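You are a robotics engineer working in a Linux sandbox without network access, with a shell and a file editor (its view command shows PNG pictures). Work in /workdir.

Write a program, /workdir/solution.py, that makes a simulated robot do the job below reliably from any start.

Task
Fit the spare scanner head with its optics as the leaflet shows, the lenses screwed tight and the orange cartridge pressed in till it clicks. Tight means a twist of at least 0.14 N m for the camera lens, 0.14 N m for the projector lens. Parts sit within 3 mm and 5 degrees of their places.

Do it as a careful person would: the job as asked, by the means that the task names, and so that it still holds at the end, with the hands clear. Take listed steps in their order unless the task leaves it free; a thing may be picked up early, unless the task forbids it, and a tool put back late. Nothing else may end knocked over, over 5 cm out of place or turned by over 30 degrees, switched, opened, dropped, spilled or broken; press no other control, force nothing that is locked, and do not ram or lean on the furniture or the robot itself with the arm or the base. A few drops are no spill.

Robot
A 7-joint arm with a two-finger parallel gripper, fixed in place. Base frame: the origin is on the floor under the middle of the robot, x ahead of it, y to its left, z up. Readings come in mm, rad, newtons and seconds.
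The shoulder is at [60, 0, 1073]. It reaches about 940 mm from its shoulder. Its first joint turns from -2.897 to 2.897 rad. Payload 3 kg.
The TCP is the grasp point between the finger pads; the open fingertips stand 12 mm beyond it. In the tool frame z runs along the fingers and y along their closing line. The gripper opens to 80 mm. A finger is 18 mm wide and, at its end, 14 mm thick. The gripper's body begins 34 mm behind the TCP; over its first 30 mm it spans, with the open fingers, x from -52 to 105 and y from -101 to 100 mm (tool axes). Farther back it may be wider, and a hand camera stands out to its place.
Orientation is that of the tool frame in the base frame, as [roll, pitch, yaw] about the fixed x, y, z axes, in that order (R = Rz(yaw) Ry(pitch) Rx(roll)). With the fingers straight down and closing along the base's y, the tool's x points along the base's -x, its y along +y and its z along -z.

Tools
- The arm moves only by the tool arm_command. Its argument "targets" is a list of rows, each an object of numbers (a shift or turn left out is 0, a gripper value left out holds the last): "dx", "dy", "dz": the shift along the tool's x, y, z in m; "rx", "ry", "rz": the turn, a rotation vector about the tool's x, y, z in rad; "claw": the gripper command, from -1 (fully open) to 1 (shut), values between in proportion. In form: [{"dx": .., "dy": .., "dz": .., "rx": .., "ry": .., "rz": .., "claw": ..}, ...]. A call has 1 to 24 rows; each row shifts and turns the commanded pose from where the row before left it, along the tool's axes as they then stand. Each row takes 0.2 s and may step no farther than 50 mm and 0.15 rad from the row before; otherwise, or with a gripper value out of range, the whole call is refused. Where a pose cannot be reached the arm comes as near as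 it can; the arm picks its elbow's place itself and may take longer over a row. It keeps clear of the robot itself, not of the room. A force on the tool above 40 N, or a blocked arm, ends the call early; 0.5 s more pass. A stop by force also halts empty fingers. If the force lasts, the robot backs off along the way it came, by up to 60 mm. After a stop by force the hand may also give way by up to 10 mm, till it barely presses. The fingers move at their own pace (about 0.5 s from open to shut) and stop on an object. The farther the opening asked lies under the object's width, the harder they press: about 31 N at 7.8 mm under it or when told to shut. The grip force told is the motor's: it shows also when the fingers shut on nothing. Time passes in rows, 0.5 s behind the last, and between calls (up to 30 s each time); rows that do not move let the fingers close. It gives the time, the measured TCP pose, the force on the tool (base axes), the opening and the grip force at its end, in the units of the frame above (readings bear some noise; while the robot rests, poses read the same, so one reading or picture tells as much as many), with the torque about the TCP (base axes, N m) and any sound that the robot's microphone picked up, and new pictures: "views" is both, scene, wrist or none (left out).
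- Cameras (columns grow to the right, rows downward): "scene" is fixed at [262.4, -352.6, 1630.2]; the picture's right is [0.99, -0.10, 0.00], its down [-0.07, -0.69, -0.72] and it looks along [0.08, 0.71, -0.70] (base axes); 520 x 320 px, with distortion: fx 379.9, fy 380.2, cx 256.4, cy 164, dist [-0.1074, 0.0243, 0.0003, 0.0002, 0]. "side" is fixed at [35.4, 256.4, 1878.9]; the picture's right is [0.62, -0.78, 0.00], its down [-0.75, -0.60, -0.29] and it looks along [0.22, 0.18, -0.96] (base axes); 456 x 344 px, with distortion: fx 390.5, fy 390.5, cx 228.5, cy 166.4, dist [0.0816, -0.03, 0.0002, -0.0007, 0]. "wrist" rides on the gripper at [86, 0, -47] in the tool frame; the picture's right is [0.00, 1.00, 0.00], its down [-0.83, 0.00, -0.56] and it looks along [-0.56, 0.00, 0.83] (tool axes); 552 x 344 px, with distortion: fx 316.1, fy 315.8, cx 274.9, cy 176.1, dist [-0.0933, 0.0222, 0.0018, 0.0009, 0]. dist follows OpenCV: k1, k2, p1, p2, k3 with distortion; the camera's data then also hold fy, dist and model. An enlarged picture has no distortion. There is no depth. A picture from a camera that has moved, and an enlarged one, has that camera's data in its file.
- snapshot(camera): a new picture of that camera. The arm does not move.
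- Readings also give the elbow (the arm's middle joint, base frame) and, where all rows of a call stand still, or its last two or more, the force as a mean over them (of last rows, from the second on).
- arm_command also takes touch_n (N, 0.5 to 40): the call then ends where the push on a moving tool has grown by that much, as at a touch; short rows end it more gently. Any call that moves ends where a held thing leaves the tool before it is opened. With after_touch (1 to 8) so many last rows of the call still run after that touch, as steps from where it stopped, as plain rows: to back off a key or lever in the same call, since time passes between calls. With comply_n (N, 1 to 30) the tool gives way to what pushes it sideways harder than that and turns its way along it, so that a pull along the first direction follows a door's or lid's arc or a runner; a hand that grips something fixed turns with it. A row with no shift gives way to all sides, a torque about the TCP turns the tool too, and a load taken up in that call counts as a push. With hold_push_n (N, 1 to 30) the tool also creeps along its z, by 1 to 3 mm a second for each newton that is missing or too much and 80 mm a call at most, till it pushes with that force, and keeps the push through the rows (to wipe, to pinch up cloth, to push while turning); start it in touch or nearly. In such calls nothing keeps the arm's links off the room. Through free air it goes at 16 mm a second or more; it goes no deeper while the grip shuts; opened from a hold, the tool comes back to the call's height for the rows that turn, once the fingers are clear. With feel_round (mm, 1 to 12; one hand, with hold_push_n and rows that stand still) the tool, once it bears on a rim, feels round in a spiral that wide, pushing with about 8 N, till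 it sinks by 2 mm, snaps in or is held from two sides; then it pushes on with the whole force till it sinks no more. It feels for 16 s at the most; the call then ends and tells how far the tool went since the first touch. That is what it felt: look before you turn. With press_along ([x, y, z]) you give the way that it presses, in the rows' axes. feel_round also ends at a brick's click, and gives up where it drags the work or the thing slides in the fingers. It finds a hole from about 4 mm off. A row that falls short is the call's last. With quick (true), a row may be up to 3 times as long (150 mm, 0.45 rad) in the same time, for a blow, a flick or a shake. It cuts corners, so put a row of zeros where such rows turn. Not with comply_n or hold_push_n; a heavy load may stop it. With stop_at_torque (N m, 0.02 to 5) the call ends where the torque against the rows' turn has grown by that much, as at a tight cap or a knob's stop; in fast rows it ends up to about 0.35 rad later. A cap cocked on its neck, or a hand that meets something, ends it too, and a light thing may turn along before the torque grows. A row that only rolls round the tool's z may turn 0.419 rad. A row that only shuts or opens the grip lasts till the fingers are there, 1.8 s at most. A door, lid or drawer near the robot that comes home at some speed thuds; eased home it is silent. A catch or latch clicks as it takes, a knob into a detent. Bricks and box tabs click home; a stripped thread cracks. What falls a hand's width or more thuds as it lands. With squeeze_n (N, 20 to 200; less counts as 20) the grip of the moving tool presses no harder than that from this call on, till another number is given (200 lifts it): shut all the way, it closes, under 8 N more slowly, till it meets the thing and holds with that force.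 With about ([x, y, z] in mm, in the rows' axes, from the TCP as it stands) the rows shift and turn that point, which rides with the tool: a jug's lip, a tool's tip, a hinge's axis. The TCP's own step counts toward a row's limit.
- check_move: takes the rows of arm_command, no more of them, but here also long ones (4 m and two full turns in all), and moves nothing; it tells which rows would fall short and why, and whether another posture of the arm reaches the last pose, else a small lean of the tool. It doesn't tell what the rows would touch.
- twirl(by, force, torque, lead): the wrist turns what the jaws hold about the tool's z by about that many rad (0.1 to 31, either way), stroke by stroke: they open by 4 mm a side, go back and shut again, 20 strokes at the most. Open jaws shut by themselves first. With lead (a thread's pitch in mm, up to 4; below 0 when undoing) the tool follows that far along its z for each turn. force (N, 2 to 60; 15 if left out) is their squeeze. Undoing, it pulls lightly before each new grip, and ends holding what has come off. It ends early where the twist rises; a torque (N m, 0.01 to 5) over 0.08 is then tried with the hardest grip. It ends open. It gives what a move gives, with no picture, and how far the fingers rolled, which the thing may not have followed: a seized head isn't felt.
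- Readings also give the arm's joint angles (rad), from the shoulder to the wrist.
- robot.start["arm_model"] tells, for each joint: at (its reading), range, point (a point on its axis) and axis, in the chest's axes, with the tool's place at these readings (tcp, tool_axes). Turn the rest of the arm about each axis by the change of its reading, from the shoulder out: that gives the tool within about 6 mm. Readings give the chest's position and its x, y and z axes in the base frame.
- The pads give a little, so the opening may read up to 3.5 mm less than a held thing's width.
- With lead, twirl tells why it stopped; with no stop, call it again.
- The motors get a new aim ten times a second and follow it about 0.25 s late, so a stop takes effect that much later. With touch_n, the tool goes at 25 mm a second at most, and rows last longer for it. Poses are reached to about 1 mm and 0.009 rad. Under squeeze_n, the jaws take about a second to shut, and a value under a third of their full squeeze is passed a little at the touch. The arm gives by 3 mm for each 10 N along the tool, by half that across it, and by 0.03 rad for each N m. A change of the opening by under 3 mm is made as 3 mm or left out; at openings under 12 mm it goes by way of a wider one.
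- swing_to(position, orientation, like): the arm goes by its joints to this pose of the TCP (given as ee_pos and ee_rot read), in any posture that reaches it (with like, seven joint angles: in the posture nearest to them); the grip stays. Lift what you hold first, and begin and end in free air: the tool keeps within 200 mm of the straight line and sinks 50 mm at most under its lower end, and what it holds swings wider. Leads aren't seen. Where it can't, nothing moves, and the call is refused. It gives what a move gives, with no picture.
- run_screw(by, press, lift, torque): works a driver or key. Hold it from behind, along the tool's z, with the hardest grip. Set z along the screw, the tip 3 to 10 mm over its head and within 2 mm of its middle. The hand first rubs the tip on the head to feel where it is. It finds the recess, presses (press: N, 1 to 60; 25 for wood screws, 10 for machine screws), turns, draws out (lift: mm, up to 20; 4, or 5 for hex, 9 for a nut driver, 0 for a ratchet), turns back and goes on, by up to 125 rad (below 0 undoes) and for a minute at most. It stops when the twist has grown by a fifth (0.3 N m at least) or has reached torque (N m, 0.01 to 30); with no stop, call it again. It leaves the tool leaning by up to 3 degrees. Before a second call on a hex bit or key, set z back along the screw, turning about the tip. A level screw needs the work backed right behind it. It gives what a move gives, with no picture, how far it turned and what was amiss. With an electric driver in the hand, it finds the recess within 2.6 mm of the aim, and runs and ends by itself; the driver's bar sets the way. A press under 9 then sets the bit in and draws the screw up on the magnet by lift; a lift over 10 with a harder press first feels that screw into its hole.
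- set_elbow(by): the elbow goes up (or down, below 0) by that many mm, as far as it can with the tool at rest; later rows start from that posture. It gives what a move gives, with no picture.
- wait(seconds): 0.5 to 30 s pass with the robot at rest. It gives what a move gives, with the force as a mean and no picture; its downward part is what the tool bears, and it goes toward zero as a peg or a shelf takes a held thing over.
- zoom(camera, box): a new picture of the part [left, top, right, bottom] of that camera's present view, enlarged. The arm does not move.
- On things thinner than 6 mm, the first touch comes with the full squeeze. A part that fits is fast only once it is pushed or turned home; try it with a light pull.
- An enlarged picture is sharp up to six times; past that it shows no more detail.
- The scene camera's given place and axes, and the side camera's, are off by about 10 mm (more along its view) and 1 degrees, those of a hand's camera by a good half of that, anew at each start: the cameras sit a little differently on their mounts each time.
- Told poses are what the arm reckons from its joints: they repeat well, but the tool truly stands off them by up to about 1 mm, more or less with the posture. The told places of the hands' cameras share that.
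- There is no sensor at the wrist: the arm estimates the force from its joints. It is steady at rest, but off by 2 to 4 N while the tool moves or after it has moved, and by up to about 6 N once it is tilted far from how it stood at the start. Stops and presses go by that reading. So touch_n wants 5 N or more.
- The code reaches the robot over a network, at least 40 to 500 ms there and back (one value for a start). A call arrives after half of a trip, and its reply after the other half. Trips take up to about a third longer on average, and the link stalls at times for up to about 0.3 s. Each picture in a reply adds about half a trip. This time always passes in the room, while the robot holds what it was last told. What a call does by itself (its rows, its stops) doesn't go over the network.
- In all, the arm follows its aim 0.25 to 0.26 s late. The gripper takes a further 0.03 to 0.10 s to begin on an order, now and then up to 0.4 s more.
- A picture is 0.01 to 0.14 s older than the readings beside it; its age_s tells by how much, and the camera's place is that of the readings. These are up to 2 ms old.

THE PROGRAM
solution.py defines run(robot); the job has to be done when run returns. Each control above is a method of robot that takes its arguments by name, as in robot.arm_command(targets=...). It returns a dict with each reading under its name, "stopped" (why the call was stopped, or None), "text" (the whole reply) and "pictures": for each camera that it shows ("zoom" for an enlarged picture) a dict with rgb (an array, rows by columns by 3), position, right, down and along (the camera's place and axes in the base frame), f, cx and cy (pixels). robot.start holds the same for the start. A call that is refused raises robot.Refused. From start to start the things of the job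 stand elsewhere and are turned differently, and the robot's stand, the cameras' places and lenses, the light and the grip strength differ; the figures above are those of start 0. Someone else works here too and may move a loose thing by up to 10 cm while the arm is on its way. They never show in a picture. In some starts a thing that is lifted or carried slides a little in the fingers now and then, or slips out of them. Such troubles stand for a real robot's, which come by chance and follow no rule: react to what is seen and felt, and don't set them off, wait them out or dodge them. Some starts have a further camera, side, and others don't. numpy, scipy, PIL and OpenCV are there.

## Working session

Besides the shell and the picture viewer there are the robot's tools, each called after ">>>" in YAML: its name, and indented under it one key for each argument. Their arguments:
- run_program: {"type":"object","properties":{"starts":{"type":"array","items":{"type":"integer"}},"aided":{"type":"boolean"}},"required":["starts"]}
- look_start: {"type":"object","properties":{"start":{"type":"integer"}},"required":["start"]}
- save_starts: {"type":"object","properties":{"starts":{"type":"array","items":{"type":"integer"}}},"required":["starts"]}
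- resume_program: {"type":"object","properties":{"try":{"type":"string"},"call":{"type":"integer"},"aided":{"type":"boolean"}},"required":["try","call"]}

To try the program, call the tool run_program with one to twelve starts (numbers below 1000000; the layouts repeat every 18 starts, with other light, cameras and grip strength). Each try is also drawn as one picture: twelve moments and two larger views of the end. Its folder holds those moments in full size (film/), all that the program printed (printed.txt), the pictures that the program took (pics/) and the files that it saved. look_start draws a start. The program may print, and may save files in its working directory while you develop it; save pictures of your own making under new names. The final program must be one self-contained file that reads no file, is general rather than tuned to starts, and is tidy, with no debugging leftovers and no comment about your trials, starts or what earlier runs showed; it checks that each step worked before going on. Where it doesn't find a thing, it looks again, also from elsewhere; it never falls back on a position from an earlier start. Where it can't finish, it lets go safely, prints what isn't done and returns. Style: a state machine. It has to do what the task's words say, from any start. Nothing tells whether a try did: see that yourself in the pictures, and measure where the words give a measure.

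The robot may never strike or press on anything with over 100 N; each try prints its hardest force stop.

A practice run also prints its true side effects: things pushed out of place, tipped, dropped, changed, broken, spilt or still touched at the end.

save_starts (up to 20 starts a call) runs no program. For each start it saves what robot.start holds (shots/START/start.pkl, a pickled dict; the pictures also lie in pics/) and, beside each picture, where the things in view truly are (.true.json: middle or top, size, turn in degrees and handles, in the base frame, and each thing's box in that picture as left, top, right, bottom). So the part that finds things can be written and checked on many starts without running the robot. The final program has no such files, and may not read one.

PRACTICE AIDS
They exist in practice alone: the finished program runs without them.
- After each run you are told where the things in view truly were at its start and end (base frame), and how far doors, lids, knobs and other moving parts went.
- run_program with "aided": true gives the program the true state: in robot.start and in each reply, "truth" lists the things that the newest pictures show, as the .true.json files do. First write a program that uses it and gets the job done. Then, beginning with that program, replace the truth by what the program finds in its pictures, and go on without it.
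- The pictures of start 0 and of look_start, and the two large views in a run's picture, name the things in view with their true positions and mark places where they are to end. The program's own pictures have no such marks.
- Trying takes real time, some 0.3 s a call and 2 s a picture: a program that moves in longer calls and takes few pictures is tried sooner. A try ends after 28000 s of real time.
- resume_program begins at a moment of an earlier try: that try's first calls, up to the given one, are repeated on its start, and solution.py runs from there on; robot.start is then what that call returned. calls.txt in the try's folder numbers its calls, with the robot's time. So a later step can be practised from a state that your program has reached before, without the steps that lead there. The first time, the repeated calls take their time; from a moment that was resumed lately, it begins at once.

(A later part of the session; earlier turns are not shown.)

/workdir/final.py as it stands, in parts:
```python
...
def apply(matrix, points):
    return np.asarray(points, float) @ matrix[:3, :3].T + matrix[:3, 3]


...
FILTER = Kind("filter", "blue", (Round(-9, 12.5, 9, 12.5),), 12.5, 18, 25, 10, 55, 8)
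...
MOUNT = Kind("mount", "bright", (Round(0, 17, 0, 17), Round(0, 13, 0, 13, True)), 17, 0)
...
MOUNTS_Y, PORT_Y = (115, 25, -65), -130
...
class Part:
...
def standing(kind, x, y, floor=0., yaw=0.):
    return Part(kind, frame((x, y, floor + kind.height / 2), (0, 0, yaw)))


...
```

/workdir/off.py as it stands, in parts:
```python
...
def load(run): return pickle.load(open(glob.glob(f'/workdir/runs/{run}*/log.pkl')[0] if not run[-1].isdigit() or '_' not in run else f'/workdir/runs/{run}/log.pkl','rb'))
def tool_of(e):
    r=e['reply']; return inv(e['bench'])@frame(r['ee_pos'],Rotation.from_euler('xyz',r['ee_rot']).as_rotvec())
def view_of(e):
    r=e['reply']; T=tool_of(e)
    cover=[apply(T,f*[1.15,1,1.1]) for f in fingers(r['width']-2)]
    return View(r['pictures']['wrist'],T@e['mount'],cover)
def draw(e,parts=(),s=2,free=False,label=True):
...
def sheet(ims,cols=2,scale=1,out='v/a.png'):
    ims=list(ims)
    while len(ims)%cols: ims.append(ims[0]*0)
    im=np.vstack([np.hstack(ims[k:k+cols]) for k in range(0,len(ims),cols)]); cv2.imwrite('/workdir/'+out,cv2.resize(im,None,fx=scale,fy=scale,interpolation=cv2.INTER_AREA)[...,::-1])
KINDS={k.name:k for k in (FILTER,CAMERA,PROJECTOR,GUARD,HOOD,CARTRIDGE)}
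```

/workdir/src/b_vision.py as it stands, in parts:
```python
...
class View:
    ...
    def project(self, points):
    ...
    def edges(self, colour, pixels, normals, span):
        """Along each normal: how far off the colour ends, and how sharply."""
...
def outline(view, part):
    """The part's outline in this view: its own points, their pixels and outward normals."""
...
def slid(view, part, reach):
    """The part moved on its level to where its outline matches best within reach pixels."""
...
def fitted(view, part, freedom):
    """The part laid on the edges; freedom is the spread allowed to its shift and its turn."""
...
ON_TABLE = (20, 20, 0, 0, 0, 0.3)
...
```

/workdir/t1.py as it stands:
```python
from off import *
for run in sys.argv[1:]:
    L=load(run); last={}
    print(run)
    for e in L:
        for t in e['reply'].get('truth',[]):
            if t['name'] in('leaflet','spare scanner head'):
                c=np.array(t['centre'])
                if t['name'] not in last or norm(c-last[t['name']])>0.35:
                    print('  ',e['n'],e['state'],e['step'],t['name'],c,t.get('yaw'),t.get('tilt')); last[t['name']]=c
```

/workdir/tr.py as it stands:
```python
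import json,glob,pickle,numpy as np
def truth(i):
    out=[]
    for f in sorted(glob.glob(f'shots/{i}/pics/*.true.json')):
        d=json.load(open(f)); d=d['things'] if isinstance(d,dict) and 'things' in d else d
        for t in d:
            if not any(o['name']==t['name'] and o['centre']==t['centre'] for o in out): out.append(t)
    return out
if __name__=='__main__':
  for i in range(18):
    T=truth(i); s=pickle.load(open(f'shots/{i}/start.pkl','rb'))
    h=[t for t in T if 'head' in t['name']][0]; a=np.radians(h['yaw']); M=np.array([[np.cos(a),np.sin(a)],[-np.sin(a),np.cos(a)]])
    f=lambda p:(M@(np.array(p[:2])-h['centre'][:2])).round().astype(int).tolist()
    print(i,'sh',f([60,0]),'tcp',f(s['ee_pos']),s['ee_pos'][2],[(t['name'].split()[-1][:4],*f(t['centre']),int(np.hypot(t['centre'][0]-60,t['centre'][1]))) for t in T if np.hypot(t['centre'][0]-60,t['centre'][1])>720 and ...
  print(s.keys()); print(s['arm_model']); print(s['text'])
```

>>> run_program:
  starts: [1,2,5,6,10,11,14,15,16,17]
  aided: true

```text
start 1: the program ran to its end; ended at 640 s after 476 calls; force stops 0; side effects: none; picture: runs/015_start1/film.png
truly, at the start (base frame, mm): blue filter middle [629.0, 176.0, 749.0], turned 34.0 degrees; lens hood middle [727.0, -311.0, 754.0], turned 127.0 degrees; blue filter middle [708.0, 389.0, 749.0], turned -46.0 degrees; lens hood middle [541.0, -243.0, 754.0], turned 92.0 degrees; blue filter middle [578.0, 290.0, 749.0], turned -18.0 degrees; lens hood middle [579.0, -353.0, 754.0], turned 24.0 degrees; yellow lens guard middle [479.0, 17.0, 752.0], turned 90.0 degrees; camera lens middle [534.0, 228.0, 765.0], turned 80.0 degrees; projector lens middle [424.0, 220.0, 765.0], turned -84.0 degrees; camera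 lens middle [703.0, 279.0, 765.0], turned 122.0 degrees; drying cartridge middle [462.0, -186.0, 751.0], turned 135.0 degrees; leaflet middle [741.0, -35.0, 958.0], turned -90.0 degrees; spare scanner head middle [600.0, -35.0, 773.0], turned -90.0 degrees
truly, at the end (base frame, mm): blue filter middle [600.0, -10.0, 804.0], turned 95.0 degrees; lens hood middle [600.0, -100.0, 839.0], turned 120.0 degrees; blue filter middle [600.0, -100.0, 804.0], turned -74.0 degrees; lens hood middle [600.0, 80.0, 839.0], turned 73.0 degrees; blue filter middle [600.0, 80.0, 804.0], turned -23.0 degrees; lens hood middle [599.0, -11.0, 839.0], turned 24.0 degrees; yellow lens guard middle [600.0, -11.0, 807.0], turned 90.0 degrees; camera lens middle [600.0, 80.0, 820.0], turned 149.0 degrees; projector lens middle [600.0, -10.0, 820.0], turned -16.0 degrees; camera lens middle [600.0, -100.0, 820.0], turned -141.0 degrees; drying cartridge middle [600.0, -165.0, 814.0], turned 109.0 degrees; leaflet middle [741.0, -35.0, 958.0], turned -90.0 degrees; spare scanner head middle [600.0, -35.0, 773.0], turned -90.0 degrees
The head is fitted.
real 760 cpu 57 07:11:40

start 2: the program ran to its end; ended at 739 s after 509 calls; force stops 0; side effects: none; picture: runs/015_start2/film.png
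truly, at the start (base frame, mm): blue filter middle [378.0, 682.0, 749.0], turned -11.0 degrees; lens hood middle [682.0, 348.0, 754.0], turned -41.0 degrees; blue filter middle [202.0, 659.0, 749.0], turned -112.0 degrees; lens hood middle [597.0, 301.0, 754.0], turned 20.0 degrees; blue filter middle [367.0, 770.0, 749.0], turned -110.0 degrees; lens hood middle [640.0, 208.0, 754.0], turned -61.0 degrees; yellow lens guard middle [440.0, 397.0, 752.0], turned -46.0 degrees; camera lens middle [284.0, 505.0, 765.0], turned 122.0 degrees; projector lens middle [112.0, 707.0, 765.0], turned 141.0 degrees; camera lens middle [265.0, 730.0, 765.0], turned -2.0 degrees; drying cartridge middle [808.0, 227.0, 751.0], turned 106.0 degrees
truly, at the end (base frame, mm): blue filter middle [466.0, 523.0, 804.0], turned -7.0 degrees; lens hood middle [530.0, 459.0, 839.0], turned -91.0 degrees; blue filter middle [402.0, 586.0, 804.0], turned -98.0 degrees; lens hood middle [403.0, 587.0, 839.0], turned 11.0 degrees; blue filter middle [530.0, 459.0, 804.0], turned -60.0 degrees; lens hood middle [467.0, 523.0, 839.0], turned -61.0 degrees; yellow lens guard middle [467.0, 523.0, 807.0], turned -45.0 degrees; camera lens middle [403.0, 586.0, 820.0], turned -169.0 degrees; projector lens middle [467.0, 523.0, 820.0], turned -150.0 degrees; camera lens middle [530.0, 459.0, 820.0], turned 62.0 degrees; drying cartridge middle [576.0, 413.0, 814.0], turned 159.0 degrees; leaflet middle [584.0, 605.0, 958.0], turned -45.0 degrees; spare scanner head middle [484.0, 505.0, 773.0], turned -45.0 degrees
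set_down: there is no free place for the filter
take: the arm was stopped: stopped in row 3: the held thing left the tool; the commanded pose is now the measured one
The head is fitted.
real 866 cpu 62 07:11:16

start 5: the program ran to its end; ended at 874 s after 596 calls; force stops 0; side effects: none; picture: runs/015_start5/film.png
truly, at the start (base frame, mm): blue filter middle [290.0, 479.0, 749.0], turned 37.0 degrees; lens hood middle [756.0, 136.0, 754.0], turned 110.0 degrees; blue filter middle [367.0, 655.0, 749.0], turned -80.0 degrees; lens hood middle [737.0, 284.0, 754.0], turned 8.0 degrees; blue filter middle [348.0, 426.0, 749.0], turned 22.0 degrees; lens hood middle [824.0, 329.0, 754.0], turned -10.0 degrees; yellow lens guard middle [483.0, 337.0, 752.0], turned -40.0 degrees; camera lens middle [158.0, 686.0, 765.0], turned 37.0 degrees; projector lens middle [403.0, 591.0, 765.0], turned -124.0 degrees; camera lens middle [274.0, 599.0, 765.0], turned -44.0 degrees; drying cartridge middle [598.0, 185.0, 751.0], turned 170.0 degrees; leaflet middle [654.0, 534.0, 958.0], turned -45.0 degrees; spare scanner head middle [555.0, 435.0, 773.0], turned -45.0 degrees
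truly, at the end (base frame, mm): blue filter middle [538.0, 453.0, 804.0], turned 36.0 degrees; lens hood middle [474.0, 516.0, 839.0], turned 111.0 degrees; blue filter middle [601.0, 389.0, 804.0], turned -21.0 degrees; lens hood middle [538.0, 453.0, 839.0], turned -52.0 degrees; lens hood middle [819.0, 329.0, 754.0], turned -9.0 degrees; yellow lens guard middle [538.0, 452.0, 807.0], turned -45.0 degrees; camera lens middle [601.0, 389.0, 820.0], turned 106.0 degrees; projector lens middle [537.0, 452.0, 820.0], turned -31.0 degrees; camera lens middle [474.0, 516.0, 820.0], turned 25.0 degrees; drying cartridge middle [598.0, 185.0, 751.0], turned 170.0 degrees; leaflet middle [654.0, 534.0, 958.0], turned -45.0 degrees; spare scanner head middle [555.0, 435.0, 773.0], turned -45.0 degrees
calibrate: the mounts were not seen clearly
calibrate: the mounts were not seen clearly
calibrate: the mounts were not seen clearly
take: the fingers did not close on the hood
take: the fingers did not close on the hood
take: the fingers did not close on the hood
choose: the hood does not come to hand
choose: the hood does not come to hand
choose: the hood does not come to hand
Not done: hood, cartridge
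real 882 cpu 74 07:11:41

start 6: the program ran to its end; ended at 640 s after 456 calls; force stops 0; side effects: none; picture: runs/015_start6/film.png
truly, at the start (base frame, mm): blue filter middle [378.0, 577.0, 749.0], turned -114.0 degrees; lens hood middle [864.0, 371.0, 754.0], turned -24.0 degrees; blue filter middle [277.0, 605.0, 749.0], turned -143.0 degrees; lens hood middle [648.0, 210.0, 754.0], turned -1.0 degrees; blue filter middle [185.0, 653.0, 749.0], turned 177.0 degrees; lens hood middle [802.0, 191.0, 754.0], turned 61.0 degrees; yellow lens guard middle [521.0, 384.0, 752.0], turned 128.0 degrees; camera lens middle [171.0, 731.0, 765.0], turned 60.0 degrees; projector lens middle [439.0, 749.0, 765.0], turned -54.0 degrees; camera lens middle [273.0, 697.0, 765.0], turned 5.0 degrees; drying cartridge middle [797.0, 306.0, 751.0], turned 84.0 degrees
truly, at the end (base frame, mm): blue filter middle [573.0, 488.0, 804.0], turned -113.0 degrees; lens hood middle [636.0, 424.0, 839.0], turned -15.0 degrees; blue filter middle [509.0, 552.0, 804.0], turned -143.0 degrees; lens hood middle [509.0, 551.0, 839.0], turned -1.0 degrees; blue filter middle [636.0, 425.0, 804.0], turned 173.0 degrees; lens hood middle [572.0, 488.0, 839.0], turned 61.0 degrees; yellow lens guard middle [573.0, 488.0, 807.0], turned 135.0 degrees; camera lens middle [636.0, 424.0, 820.0], turned 128.0 degrees; projector lens middle [572.0, 488.0, 820.0], turned 5.0 degrees; camera lens middle [509.0, 552.0, 820.0], turned 74.0 degrees; drying cartridge middle [682.0, 378.0, 814.0], turned 173.0 degrees; leaflet middle [690.0, 570.0, 958.0], turned -45.0 degrees; spare scanner head middle [590.0, 470.0, 773.0], turned -45.0 degrees
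The head is fitted.
real 747 cpu 53 07:12:07

start 10: the program ran to its end; ended at 586 s after 413 calls; force stops 0; side effects: none; picture: runs/015_start10/film.png
truly, at the start (base frame, mm): blue filter middle [418.0, 615.0, 749.0], turned -74.0 degrees; lens hood middle [832.0, 313.0, 754.0], turned 124.0 degrees; blue filter middle [390.0, 486.0, 749.0], turned 44.0 degrees; lens hood middle [751.0, 262.0, 754.0], turned -20.0 degrees; blue filter middle [284.0, 719.0, 749.0], turned -160.0 degrees; lens hood middle [635.0, 197.0, 754.0], turned -173.0 degrees; yellow lens guard middle [456.0, 330.0, 752.0], turned -45.0 degrees; camera lens middle [329.0, 449.0, 765.0], turned 60.0 degrees; projector lens middle [372.0, 664.0, 765.0], turned 3.0 degrees; camera lens middle [313.0, 596.0, 765.0], turned 3.0 degrees; drying cartridge middle [718.0, 126.0, 751.0], turned -27.0 degrees
truly, at the end (base frame, mm): blue filter middle [537.0, 453.0, 804.0], turned -10.0 degrees; lens hood middle [601.0, 389.0, 839.0], turned 129.0 degrees; blue filter middle [474.0, 516.0, 804.0], turned 45.0 degrees; lens hood middle [537.0, 452.0, 839.0], turned -56.0 degrees; blue filter middle [601.0, 389.0, 804.0], turned 164.0 degrees; lens hood middle [474.0, 516.0, 839.0], turned -174.0 degrees; yellow lens guard middle [538.0, 452.0, 807.0], turned -45.0 degrees; camera lens middle [473.0, 516.0, 820.0], turned 130.0 degrees; projector lens middle [537.0, 452.0, 820.0], turned 72.0 degrees; camera lens middle [601.0, 389.0, 820.0], turned 72.0 degrees; drying cartridge middle [647.0, 343.0, 814.0], turned -18.0 degrees; leaflet middle [654.0, 534.0, 958.0], turned -45.0 degrees; spare scanner head middle [555.0, 435.0, 773.0], turned -45.0 degrees
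The head is fitted.
real 709 cpu 47 07:11:16

start 11: the program ran to its end; ended at 328 s after 235 calls; force stops 0; side effects: none; picture: runs/015_start11/film.png
truly, at the start (base frame, mm): blue filter middle [256.0, 612.0, 749.0], turned -159.0 degrees; lens hood middle [627.0, 331.0, 754.0], turned 125.0 degrees; blue filter middle [142.0, 796.0, 749.0], turned 133.0 degrees; lens hood middle [744.0, 340.0, 754.0], turned 77.0 degrees; blue filter middle [203.0, 671.0, 749.0], turned -95.0 degrees; lens hood middle [669.0, 191.0, 754.0], turned -159.0 degrees; yellow lens guard middle [406.0, 327.0, 752.0], turned 132.0 degrees; camera lens middle [358.0, 750.0, 765.0], turned 90.0 degrees; projector lens middle [148.0, 586.0, 765.0], turned -137.0 degrees; camera lens middle [292.0, 463.0, 765.0], turned 6.0 degrees; drying cartridge middle [708.0, 249.0, 751.0], turned -32.0 degrees; spare scanner head middle [449.0, 470.0, 773.0], turned -45.0 degrees; leaflet middle [548.0, 570.0, 958.0], turned -45.0 degrees
truly, at the end (base frame, mm): blue filter middle [368.0, 552.0, 804.0], turned -127.0 degrees; lens hood middle [627.0, 331.0, 754.0], turned 125.0 degrees; blue filter middle [142.0, 796.0, 749.0], turned 133.0 degrees; lens hood middle [744.0, 340.0, 754.0], turned 77.0 degrees; blue filter middle [157.0, 632.0, 749.0], turned -85.0 degrees; lens hood middle [669.0, 191.0, 754.0], turned -159.0 degrees; yellow lens guard middle [406.0, 327.0, 752.0], turned 132.0 degrees; camera lens middle [358.0, 750.0, 765.0], turned 90.0 degrees; projector lens middle [148.0, 586.0, 765.0], turned -137.0 degrees; camera lens middle [292.0, 463.0, 765.0], turned 6.0 degrees; drying cartridge middle [708.0, 249.0, 751.0], turned -32.0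 degrees; leaflet middle [548.0, 570.0, 958.0], turned -45.0 degrees; spare scanner head middle [449.0, 470.0, 773.0], turned -45.0 degrees
choose: the filter does not come to hand
choose: the filter does not come to hand
choose: the filter does not come to hand
choose: the filter does not come to hand
choose: the filter does not come to hand
choose: the filter does not come to hand
Not done: filter, filter, camera lens, projector lens, camera lens, guard, hood, hood, hood, cartridge
real 419 cpu 97 07:11:16

start 14: the program ran to its end; ended at 646 s after 484 calls; force stops 0; side effects: none; picture: runs/015_start14/film.png
truly, at the start (base frame, mm): blue filter middle [424.0, 651.0, 749.0], turned 164.0 degrees; lens hood middle [594.0, 211.0, 754.0], turned -100.0 degrees; blue filter middle [391.0, 808.0, 749.0], turned -130.0 degrees; lens hood middle [840.0, 271.0, 754.0], turned -40.0 degrees; blue filter middle [312.0, 701.0, 749.0], turned -41.0 degrees; lens hood middle [649.0, 138.0, 754.0], turned 178.0 degrees; yellow lens guard middle [435.0, 333.0, 752.0], turned -44.0 degrees; camera lens middle [298.0, 567.0, 765.0], turned 98.0 degrees; projector lens middle [265.0, 761.0, 765.0], turned -29.0 degrees; camera lens middle [170.0, 629.0, 765.0], turned 17.0 degrees; drying cartridge middle [521.0, 350.0, 751.0], turned -75.0 degrees; spare scanner head middle [555.0, 435.0, 773.0], turned -45.0 degrees; leaflet middle [654.0, 534.0, 958.0], turned -45.0 degrees
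truly, at the end (base frame, mm): blue filter middle [538.0, 452.0, 804.0], turned -114.0 degrees; lens hood middle [473.0, 516.0, 839.0], turned -100.0 degrees; blue filter middle [601.0, 388.0, 804.0], turned -114.0 degrees; lens hood middle [601.0, 389.0, 839.0], turned -31.0 degrees; blue filter middle [474.0, 515.0, 804.0], turned -77.0 degrees; lens hood middle [537.0, 452.0, 839.0], turned 178.0 degrees; yellow lens guard middle [538.0, 452.0, 807.0], turned -45.0 degrees; camera lens middle [474.0, 516.0, 820.0], turned 166.0 degrees; projector lens middle [537.0, 452.0, 820.0], turned 42.0 degrees; camera lens middle [601.0, 389.0, 820.0], turned 86.0 degrees; drying cartridge middle [647.0, 343.0, 814.0], turned -143.0 degrees; leaflet middle [654.0, 534.0, 958.0], turned -45.0 degrees; spare scanner head middle [555.0, 435.0, 773.0], turned -45.0 degrees
The head is fitted.
real 781 cpu 64 07:11:16

start 15: the program ran to its end; ended at 707 s after 459 calls; force stops 0; side effects: none; picture: runs/015_start15/film.png
truly, at the start (base frame, mm): blue filter middle [551.0, 211.0, 749.0], turned -45.0 degrees; lens hood middle [486.0, -446.0, 754.0], turned 125.0 degrees; blue filter middle [471.0, 131.0, 749.0], turned 146.0 degrees; lens hood middle [599.0, -384.0, 754.0], turned 30.0 degrees; blue filter middle [483.0, 214.0, 749.0], turned -91.0 degrees; lens hood middle [450.0, -331.0, 754.0], turned -152.0 degrees; yellow lens guard middle [426.0, -151.0, 752.0], turned -94.0 degrees; camera lens middle [552.0, 91.0, 765.0], turned 139.0 degrees; projector lens middle [689.0, 176.0, 765.0], turned -35.0 degrees; camera lens middle [448.0, 33.0, 765.0], turned -28.0 degrees; drying cartridge middle [665.0, -442.0, 751.0], turned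 -83.0 degrees; leaflet middle [690.0, -135.0, 958.0], turned -90.0 degrees; spare scanner head middle [550.0, -135.0, 773.0], turned -90.0 degrees
truly, at the end (base frame, mm): blue filter middle [550.0, -200.0, 804.0], turned -21.0 degrees; lens hood middle [550.0, -111.0, 839.0], turned 125.0 degrees; blue filter middle [550.0, -20.0, 804.0], turned 128.0 degrees; lens hood middle [550.0, -200.0, 839.0], turned 53.0 degrees; blue filter middle [550.0, -110.0, 804.0], turned -91.0 degrees; lens hood middle [550.0, -20.0, 839.0], turned -154.0 degrees; yellow lens guard middle [550.0, -111.0, 807.0], turned -90.0 degrees; camera lens middle [550.0, -200.0, 820.0], turned 180.0 degrees; projector lens middle [550.0, -110.0, 820.0], turned 25.0 degrees; camera lens middle [550.0, -20.0, 820.0], turned 41.0 degrees; drying cartridge middle [550.0, -265.0, 814.0], turned -38.0 degrees; leaflet middle [690.0, -135.0, 958.0], turned -90.0 degrees; spare scanner head middle [550.0, -135.0, 773.0], turned -90.0 degrees
The head is fitted.
real 794 cpu 55 07:11:44

start 16: the program ran to its end; ended at 726 s after 473 calls; force stops 0; side effects: none; picture: runs/015_start16/film.png
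truly, at the start (base frame, mm): blue filter middle [229.0, -294.0, 749.0], turned 135.0 degrees; lens hood middle [208.0, -599.0, 754.0], turned -129.0 degrees; blue filter middle [407.0, -213.0, 749.0], turned -102.0 degrees; lens hood middle [140.0, -473.0, 754.0], turned -169.0 degrees; blue filter middle [494.0, -185.0, 749.0], turned 26.0 degrees; lens hood middle [179.0, -781.0, 754.0], turned -4.0 degrees; yellow lens guard middle [285.0, -336.0, 752.0], turned -140.0 degrees; camera lens middle [544.0, -233.0, 765.0], turned -121.0 degrees; projector lens middle [678.0, -248.0, 765.0], turned 120.0 degrees; camera lens middle [674.0, -96.0, 765.0], turned 125.0 degrees; drying cartridge middle [263.0, -660.0, 751.0], turned 129.0 degrees; leaflet middle [464.0, -513.0, 958.0], turned -135.0 degrees; spare scanner head middle [364.0, -414.0, 773.0], turned -135.0 degrees
truly, at the end (base frame, mm): blue filter middle [445.0, -332.0, 804.0], turned 135.0 degrees; lens hood middle [381.0, -396.0, 839.0], turned 176.0 degrees; blue filter middle [381.0, -396.0, 804.0], turned -102.0 degrees; lens hood middle [445.0, -332.0, 839.0], turned -169.0 degrees; blue filter middle [318.0, -460.0, 804.0], turned 31.0 degrees; lens hood middle [318.0, -459.0, 839.0], turned -3.0 degrees; yellow lens guard middle [381.0, -397.0, 807.0], turned -135.0 degrees; camera lens middle [445.0, -332.0, 820.0], turned -53.0 degrees; projector lens middle [382.0, -396.0, 820.0], turned -171.0 degrees; camera lens middle [318.0, -460.0, 820.0], turned -167.0 degrees; drying cartridge middle [272.0, -506.0, 814.0], turned 92.0 degrees; spare scanner head middle [364.0, -414.0, 773.0], turned -135.0 degrees; leaflet middle [466.0, -515.0, 958.0], turned -135.0 degrees
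The head is fitted.
real 824 cpu 54 07:11:44

start 17: the program ran to its end; ended at 644 s after 478 calls; force stops 0; side effects: none; picture: runs/015_start17/film.png
truly, at the start (base frame, mm): blue filter middle [462.0, 291.0, 749.0], turned 17.0 degrees; lens hood middle [630.0, -185.0, 754.0], turned 46.0 degrees; blue filter middle [754.0, 362.0, 749.0], turned -88.0 degrees; lens hood middle [719.0, -306.0, 754.0], turned 34.0 degrees; blue filter middle [579.0, 325.0, 749.0], turned -56.0 degrees; lens hood middle [496.0, -294.0, 754.0], turned 139.0 degrees; yellow lens guard middle [457.0, 52.0, 752.0], turned -92.0 degrees; camera lens middle [711.0, 461.0, 765.0], turned 118.0 degrees; projector lens middle [556.0, 437.0, 765.0], turned -144.0 degrees; camera lens middle [466.0, 517.0, 765.0], turned 60.0 degrees; drying cartridge middle [511.0, -188.0, 751.0], turned 14.0 degrees; spare scanner head middle [600.0, 65.0, 773.0], turned -90.0 degrees; leaflet middle [741.0, 65.0, 958.0], turned -90.0 degrees
truly, at the end (base frame, mm): blue filter middle [600.0, 179.0, 804.0], turned 16.0 degrees; lens hood middle [600.0, 90.0, 839.0], turned -4.0 degrees; blue filter middle [600.0, 0.0, 804.0], turned -88.0 degrees; lens hood middle [600.0, -1.0, 839.0], turned 34.0 degrees; blue filter middle [600.0, 89.0, 804.0], turned -24.0 degrees; lens hood middle [601.0, 179.0, 839.0], turned 139.0 degrees; yellow lens guard middle [600.0, 89.0, 807.0], turned -90.0 degrees; camera lens middle [600.0, 179.0, 820.0], turned -174.0 degrees; projector lens middle [600.0, 89.0, 820.0], turned -76.0 degrees; camera lens middle [600.0, -1.0, 820.0], turned 125.0 degrees; drying cartridge middle [600.0, -66.0, 814.0], turned 79.0 degrees; leaflet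 middle [741.0, 65.0, 958.0], turned -90.0 degrees; spare scanner head middle [600.0, 64.0, 773.0], turned -90.0 degrees
take: the arm was stopped: stopped in row 3: the held thing left the tool; the commanded pose is now the measured one
The head is fitted.
real 757 cpu 66 07:12:02
```

```bash
cd /workdir && c(){ sed 's/ F\[[^]]*\] Tz[-0-9.]*//; s/ q7 [-0-9.]*//; s/the force on the tool changed.*/TOUCH/' | cut -c1-${1:-150}; }; echo "--- 5"; grep -B5 -m1 'did not close' runs/015_start5/trace.txt | c; echo "--- 11"; sed -n '/== choose step 1 /,$p' runs/015_start11/trace.txt | grep -E 'track|target|truth|^== (set|take)' | head -22 | c; echo "--- 2"; grep -B8 -A3 '!!' runs/015_start2/trace.txt | grep -v 'check every' | c 190; echo "--- 17";  grep -B7 '!!' runs/015_start17/trace.txt | c; python3 t1.py 015_start16
```

```text
--- 5
   track True 0.6 [0.06 0.17 0.  ]
   target hood [ 115.89 -265.22   14.  ] [0. 0. 1.] shift [  92.59 -256.17   23.98    1.2    -0.38    0.12] 3.5 16
== take step 9 cpu 46
  #418 t635 n8 [92.6 -256.0 23.3 | 1.201 -0.381 0.123] w19.8 {'touch_n': 10}  
  #419 t636 n1 [92.6 -256.2 23.7 | 1.201 -0.381 0.123] w6.2   
   !! Setback('the fingers did not close on the hood')
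--- 11
      truth blue filter [-31.9 315.3   7.8] 0 
   track True 0.96 [0.15 0.16 0.  ]
      truth blue filter [-92.  320.3   7.8] 0 
   track False 0.0 [-2.71  1.21  0.  ]
      truth blue filter [-92.  320.3   7.8] 0 
   target filter [-32.   316.01   9.  ] [0. 0. 1.] fit [-32.   316.01  22.     0.     0.     0.  ] 25 16
      truth blue filter [-92.  320.3   7.8] 0 
   track True 0.63 [-0.27 -0.09  0.  ]
      truth blue filter [-92.  320.3   7.8] 0 
   track False 0.42 [-0.37 -0.24  0.  ]
      truth blue filter [-92.  320.3   7.8] 0 
   target filter [-92.35 321.57   9.  ] [0. 0. 1.] fit [-92.35 321.57  22.     0.56  -0.     0.  ] 25 16
      truth blue filter [-92.  320.3   7.8] 0 
   track True 0.67 [-0.13 -0.14  0.  ]
      truth blue filter [-92.  320.3   7.8] 0 
   track False 0.42 [-0.15 -0.21  0.  ]
      truth blue filter [-92.  320.3   7.8] 0 
   target filter [-92.31 321.32   9.  ] [0. 0. 1.] fit [-92.31 321.32  22.     0.56  -0.     0.  ] 25 16
      truth blue filter [-92.  320.3   7.8] 0 
   track True 0.65 [-0.41 -0.03  0.  ]
      truth blue filter [-92.  320.3   7.8] 0 
   track False 0.42 [-0.18  0.08  0.  ]
--- 2
== take step 2 cpu 36
  #97 t159 n8 [103.5 269.9 24.9 | 2.559 0.401 0.003] w41.0 {'touch_n': 10}  
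  #98 t160 n1 [104.2 270.3 25.1 | 2.559 0.403 0.004] w23.8   
  #99 t161 n1 [104.1 270.4 25.1 | 2.559 0.403 0.004] w23.8 {'views': 'wrist'}  
      truth blue filter [104.4 271.3   9. ] 0 in tool [-6.58 -0.88 14.66]
  #100 t162 n3 [95.2 275.4 67.2 | 2.562 0.401 -0.006] w23.8   
   held [-6.46  0.   14.71] [ 0.39  0.   -0.92]
== set_down step 2 cpu 36
   !! Setback('there is no free place for the filter')
== recover step 2 cpu 38
  #101 t165 n3 [95.4 275.5 127.2 | 2.562 0.401 -0.006] w23.8   
== set_down step 2 cpu 38
--
   track True 0.89 [ 0.29 -0.19 -0.  ]
   target guard [-107.9    43.56   12.  ] [0. 0. 1.] shift [-108.2    -1.44   27.     -0.01    0.     -0.  ] 24 16
== take step 6 cpu 52
  #343 t516 n8 [-109.4 -1.4 27.3 | -0.005 0.001 -0.002] w39.5 {'touch_n': 10}  
  #344 t517 n1 [-109.4 -1.4 27.3 | -0.005 0.001 -0.002] w23.5   
  #345 t518 n1 [-109.4 -1.4 27.2 | -0.007 0.001 -0.002] w23.5 {'views': 'wrist'}  
      truth yellow lens guard [-108.    43.8   12. ] 0 in tool [-1.15 45.22 15.23]
  #346 t520 n3 [-107.7 -1.6 72.1 | -0.005 0.000 -0.002] w0.0  row 3: the held thing left the tool; the commanded pose is now t 
   !! Setback('the arm was stopped: stopped in row 3: the held thing left the tool; the commanded pose is now the measured one')
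== recover step 6 cpu 52
  #347 t521 n1 [-107.7 -1.5 72.1 | -0.005 0.000 -0.002] w40.0   
  #348 t522 n3 [-108.1 -1.2 132.7 | -0.005 0.000 -0.002] w40.0   
--- 17
   target camera lens [-133.6   451.93   25.  ] [0. 0. 1.] fit [-133.6   451.93   43.5     0.      0.      0.  ] 38 16
== take step 5 cpu 52
  #263 t362 n8 [-134.1 452.2 42.9 | -0.001 0.000 0.002] w54.4 {'touch_n': 10}  
  #264 t364 n1 [-133.9 452.9 43.4 | -0.000 0.001 -0.004] w37.1   
  #265 t365 n1 [-133.8 452.9 43.4 | -0.000 0.001 -0.004] w37.1 {'views': 'wrist'}  
      truth camera lens [-132.5  452.8   25.8] 0 in tool [-1.37 -0.19 17.62]
  #266 t366 n3 [-133.6 451.6 82.5 | -0.000 0.001 -0.004] w0.0  row 3: the held thing left the tool; the commanded pose is now t 
   !! Setback('the arm was stopped: stopped in row 3: the held thing left the tool; the commanded pose is now the measured one')
015_start16
   3 find_head 0 spare scanner head [ 364. -414.  773.] -135.0 0
   3 find_head 0 leaflet [ 464. -513.  958.] -135.0 0
   310 inspect 6 leaflet [ 466. -515.  958.] -135.0 0
```

```bash
cd /workdir && cat > slides.py <<'E'
from off import *
for run in sys.argv[1:]:
    L=load(run); out=[]
    for e in L:
        if e['held'] and e['state'] not in ('take',):
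            T=tool_of(e); k=KINDS[e['held'][0]]; exp=T@e['held'][1]
            tr=[(apply(inv(e['bench']),t['centre']),t) for t in e['reply'].get('truth',[]) if k.name.split()[0] in t['name']]
            if not tr: continue
            c,t=min(tr,key=lambda x:norm(x[0]-exp[:3,3])); d=(c-exp[:3,3])@T[:3,:3]; dt=t['tilt']-np.degrees(np.arccos(exp[2,2]))
            if norm(d)>2.2 or abs(dt)>3: out.append(f"#{e['n']} {e['state']} {k.name[:4]} d{d.round(1)} dtilt{dt:.0f}")
    print(run,*out,sep=' | ')
E
python3 slides.py $(ls runs | grep '^01[45]')
```

```text
014_start0
014_start3
014_start4 | #339 bring hood d[1.1 1.1 1.6] dtilt-0 | #390 set_down cart d[ 2.4 -0.9  0.3] dtilt-1 | #412 set_down cart d[ 2.9 -1.2  0. ] dtilt-1 | #434 set_down cart d[ 3.  -1.7 -0.2] dtilt1 | #466 set_down cart d[ 2.6 -1.2 -0.6] dtilt-0 | #488 set_down cart d[ 3.6 -1.5 -0.4] dtilt1 | #510 set_down cart d[ 3.4 -1.2 -0.3] dtilt-0 | #532 set_down cart d[ 2.8 -1.4 -0.8] dtilt1 | #554 set_down cart d[ 2.3 -0.7 -0.6] dtilt2
014_start7
015_start1 | #444 set_down cart d[-3.2  0.4  3.4] dtilt-0
015_start10 | #86 bring filt d[-0.4 -1.2  1.3] dtilt8 | #310 bring hood d[ 0.5 -0.5 -1.3] dtilt4
015_start11
015_start14 | #110 bring filt d[1.1 0.2 1. ] dtilt179 | #433 set_down cart d[ 0.7 -0.5 -1.5] dtilt8
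015_start15 | #412 set_down cart d[ 1.  -0.8 -1.4] dtilt8 | #429 set_down cart d[-3.1 -0.7  3.1] dtilt-0
015_start16 | #382 set_down cart d[ 0.9 -6.2 -0.2] dtilt2 | #442 set_down cart d[-2.4  0.8  3. ] dtilt-0
015_start17 | #431 set_down cart d[ 2.3 -1.  -1.5] dtilt-0 | #448 set_down cart d[-2.  -0.9  2. ] dtilt-0
015_start2 | #477 set_down cart d[ 2.2 -0.9 -3. ] dtilt1
015_start5
015_start6 | #389 set_down hood d[-2.   1.3  1.4] dtilt5 | #424 set_down cart d[ 1.5  0.1 -2.2] dtilt-0
```

```bash
cd /workdir && cat > t8.py <<'E'
from off import *
L=load('015_start14'); ims=[]
for e in L:
    if 80<=e['n']<=116:
        print(e['n'],e['state'],[(apply(inv(e['bench']),t['centre']).round().tolist(),t['tilt']) for t in e['reply'].get('truth',[]) if 'filter' in t['name'] and apply(inv(e['bench']),t['centre'])[1]>140])
        ims.append(draw(e,s=1))
sheet(ims[:9],3,0.9)
E
python3 t8.py; sed -n '/== take step 2/,/== bring step 2/p' runs/015_start14/trace.txt | grep -v -e 'check every' -e truth| sed 's/ Tz[-0-9.]*//; s/ q7 [-0-9.]*//; s/the force on the tool changed.*/TOUCH/' | cut -c1-150 | head -20; python3 -c "
from tr import truth
print([(t['name'][:6],t['tilt']) for t in truth(14)])"
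```

```text
81 take [([147.0, 380.0, 9.0], 0)]
87 set_down [([-30.0, 311.0, 39.0], 0)]
94 sight [([-9.0, 352.0, 9.0], 180)]
98 sight [([-9.0, 352.0, 9.0], 180)]
100 sight [([-9.0, 352.0, 9.0], 180)]
103 take [([-9.0, 352.0, 9.0], 180)]
110 bring []
114 inspect []
== take step 2 cpu 29
  #79 t119 n8 [138.5 381.1 21.7 | 3.037 0.820 -0.000] F[-0.9, -1.9, 0.1] w40.9 {'touch_n': 10}  
  #80 t120 n1 [138.5 381.1 21.2 | 3.037 0.820 -0.002] F[-0.4, -1.3, 0.1] w23.7   
  #81 t121 n1 [138.5 381.1 21.2 | 3.037 0.820 -0.002] F[-0.2, -1.3, 0.1] w23.7 {'views': 'wrist'}  
  #82 t122 n3 [120.5 383.0 58.0 | 3.037 0.819 -0.002] F[-1.0, -1.3, -1.0] w23.7   
   held [-3.22  0.   14.39] [ 0.73  0.   -0.68]
== set_down step 2 cpu 29
  #84 t123 n1 [120.0 383.2 77.1 | 3.037 0.820 -0.002] F[-0.8, -1.3, -0.5] w23.7   
  #85 t126 n11 [-30.2 321.0 77.3 | 1.604 0.822 -0.001] F[-2.3, 0.0, -2.9] w23.7   
  #86 t127 n1 [-30.0 320.0 51.2 | 1.600 0.819 0.004] F[-2.5, 0.8, -2.8] w23.7   
  #87 t128 n1 [-30.0 319.9 51.1 | 1.602 0.819 0.002] F[-2.2, 0.2, -2.7] w23.7 {'views': 'wrist'}  
  #88 t129 n9 [-29.4 319.7 49.4 | 1.602 0.817 0.002] F[-2.9, 0.0, -3.1] w23.7 {'touch_n': 8} row 3: TOUCH
  #89 t130 n1 [-29.5 319.7 49.4 | 1.602 0.817 0.002] F[-2.9, 1.0, -3.1] w40.6   
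  #90 t131 n2 [-30.1 319.7 98.9 | 1.604 0.815 -0.001] F[-2.4, -0.7, -2.6] w40.6   
== choose step 2 cpu 29
  #92 t134 n1 [-30.0 320.2 117.5 | 1.604 0.815 0.002] F[-3.0, -1.5, -3.7] w40.6   
  #93 t137 n13 [-30.0 311.3 117.0 | -0.003 -0.003 0.000] F[-2.4, -0.1, -0.8] w40.6   
== sight step 2 cpu 31
  #94 t137 n1 [-29.9 311.3 116.9 | 0.000 -0.004 -0.001] F[-2.0, -0.5, -0.8] w40.6 {'views': 'wrist'}  
   track False 0.0 [-5.03 -4.19  0.  ]
[('blue f', 0), ('lens h', 0), ('blue f', 0), ('lens h', 0), ('blue f', 0), ('lens h', 0), ('yellow', 0), ('camera', 0), ('projec', 0), ('camera', 0), ('drying', 85), ('spare ', 0), ('leafle', 0)]
```

View /workdir/v/a.png

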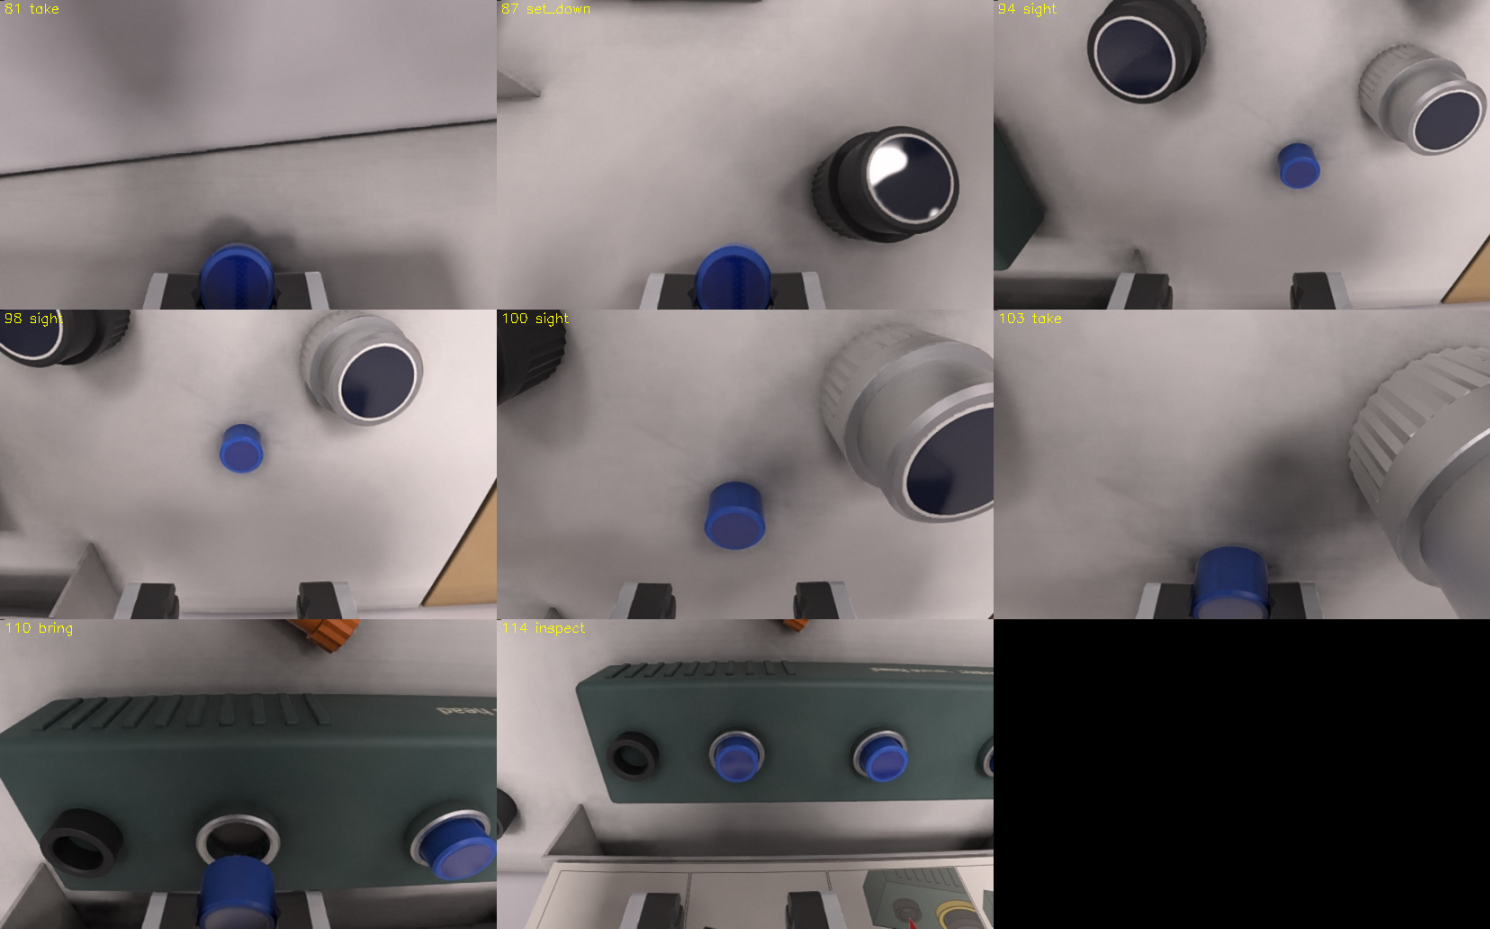

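```bash
cd /workdir && cat > t8.py <<'E'
from off import *
L=load('015_start11'); ims=[]
S=[e for e in L if e['state']=='sight' and e['step']==1]
for e in S[2:4]:
    v=view_of(e); p=Part(FILTER,e['target'][1]); q=fitted(v,slid(v,p,8),ON_TABLE); ims.append(draw(e,[q],s=3)[450:1032,480:1176]); print(q.support, q.middle)
L=load('015_start5'); C=[e for e in L if e['state']=='calibrate'][:8]
for e in C:
    v=view_of(e); print([round(float(slid(v,standing(MOUNT,0,y,62),16).support),2) for y in MOUNTS_Y],end=' ')
for e in (C[0],C[3]):
    v=view_of(e); ims.append(cv2.resize(draw(e,[slid(v,standing(MOUNT,0,y,62),16) for y in MOUNTS_Y])[:,140:964],(696,582)))
sheet(ims,2,0.85)
E
python3 t8.py; grep -c . runs/015_start5/trace.txt; grep -E '^== (find|cal)|!!' runs/015_start5/trace.txt | head -14 | cut -c1-60 | paste -sd' '
```

```text
0.0 [-28.05 319.02   9.  ]
0.6346153846153846 [-92.35 321.57   9.  ]
[0.48, 0.96, 0.95] [0.54, 0.37, 0.02] [0.45, 0.81, 0.02] [0.25, 0.81, 0.36] [0.39, 0.74, 0.26] [0.34, 0.93, 0.92] [0.06, 0.93, 0.96] [0.05, 0.93, 0.97] 924
== find_head step 0 cpu 1 == calibrate step 0 cpu 2    !! Setback('the mounts were not seen clearly') == find_head step 0 cpu 3 == calibrate step 0 cpu 5    !! Setback('the mounts were not seen clearly') == find_head step 0 cpu 6 == calibrate step 0 cpu 8    !! Setback('the mounts were not seen clearly') == find_head step 0 cpu 8 == calibrate step 0 cpu 10    !! Setback('the fingers did not close on the hood')    !! Setback('the fingers did not close on the hood')    !! Setback('the fingers did not close on the hood')
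```

View /workdir/v/a.png

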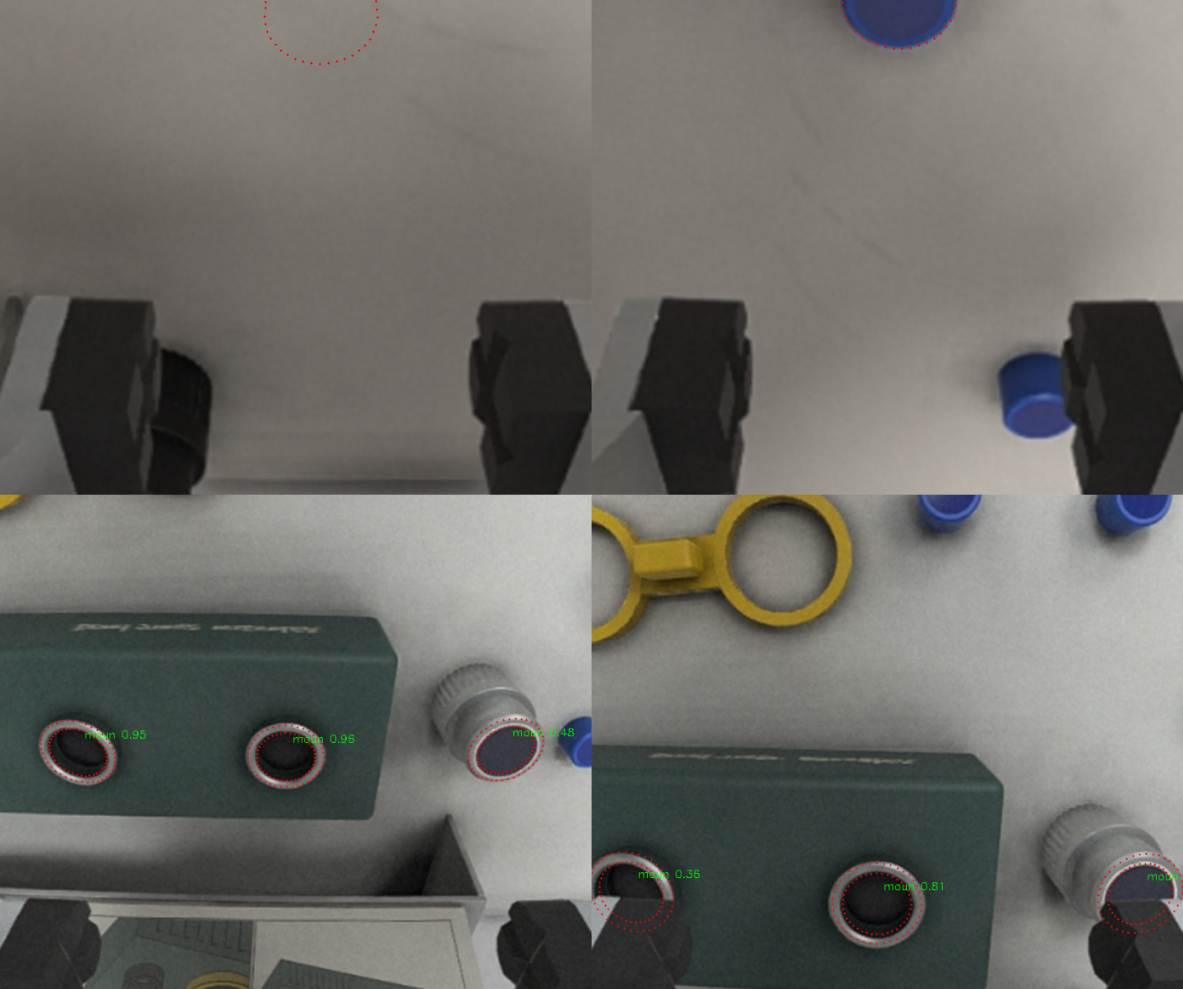

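```bash
cd /workdir && cat > t8.py <<'E'
from off import *
L=load('015_start11'); ims=[]
S=[e for e in L if e['state']=='sight' and e['step']==1]
for e in S[3:5]:
    v=view_of(e); p=Part(FILTER,e['target'][1]); q=fitted(v,slid(v,p,8),ON_TABLE); c=((v.project(q.middle)+.5)*6).astype(int)
    ims.append(draw(e,[q],s=6,label=False)[c[1]-250:c[1]+250,c[0]-250:c[0]+250]); print(q.support, q.middle)
    pts,pix,nor=outline(v,q); o,s=v.edges('blue',pix,nor,2); print(o.round(1),s.round(2)[::4])
    print(fitted(v,q,(20,20,3,0,0,0)).middle, e['mount'][:3,3], e['bench'][:3,3])
sheet(ims,2,0.8)
E
python3 t8.py
```

```text
0.6346153846153846 [-92.35 321.57   9.  ]
[-0.2 -0.1 -0.1  0.1 -2.4 -2.5 -4.  -3.  -4.  -3.  -3.  -3.4 -4.  -1.4 -2.4 -0.4  0.2  0.1 -0.2 -0.2  0.  -0.  -0.1 -0.1 -0.3 -0.2 -0.2 -0.1 -0.2 -0.1 -0.1 -0.4 -0.5  0.  -0.2 -0.1 -0.3 -0.1 -0.2
 -0.2 -0.  -2.  -0.9 -0.4  0.1  0.2 -2.8 -2.3 -1.8 -0.4 -0.2 -0. ] [ 0.04  0.01 -0.   -0.    0.02  0.1   0.11  0.11  0.11  0.1   0.04  0.12  0.07]
[-92.04 321.78   8.34] [ 84.99  -3.38 -55.93] [448.78 470.91 741.17]
0.4230769230769231 [-92.71 321.33   9.  ]
[ 0.5  1.6  1.6  2.5  1.6  0.6  1.   1.3  0.8  0.3  1.3 -1.6  1.2  1.   3.1  1.4  3.4 -2.8 -0.1 -0.1  0.1  0.1  0.   0.   0.1  0.2  0.3 -0.1  0.  -0.2  0.1  0.1  0.2  0.2 -0.1  0.1  0.2  0.   0.2
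  0.   1.2 -1.6  2.7 -1.5  1.6 -0.1 -1.8  1.8  2.3  1.7  0.7 -0.7] [0.   0.   0.   0.   0.   0.07 0.07 0.07 0.08 0.07 0.   0.01 0.  ]
[-92.88 321.22   9.21] [ 84.99  -3.38 -55.93] [448.78 470.91 741.17]
```

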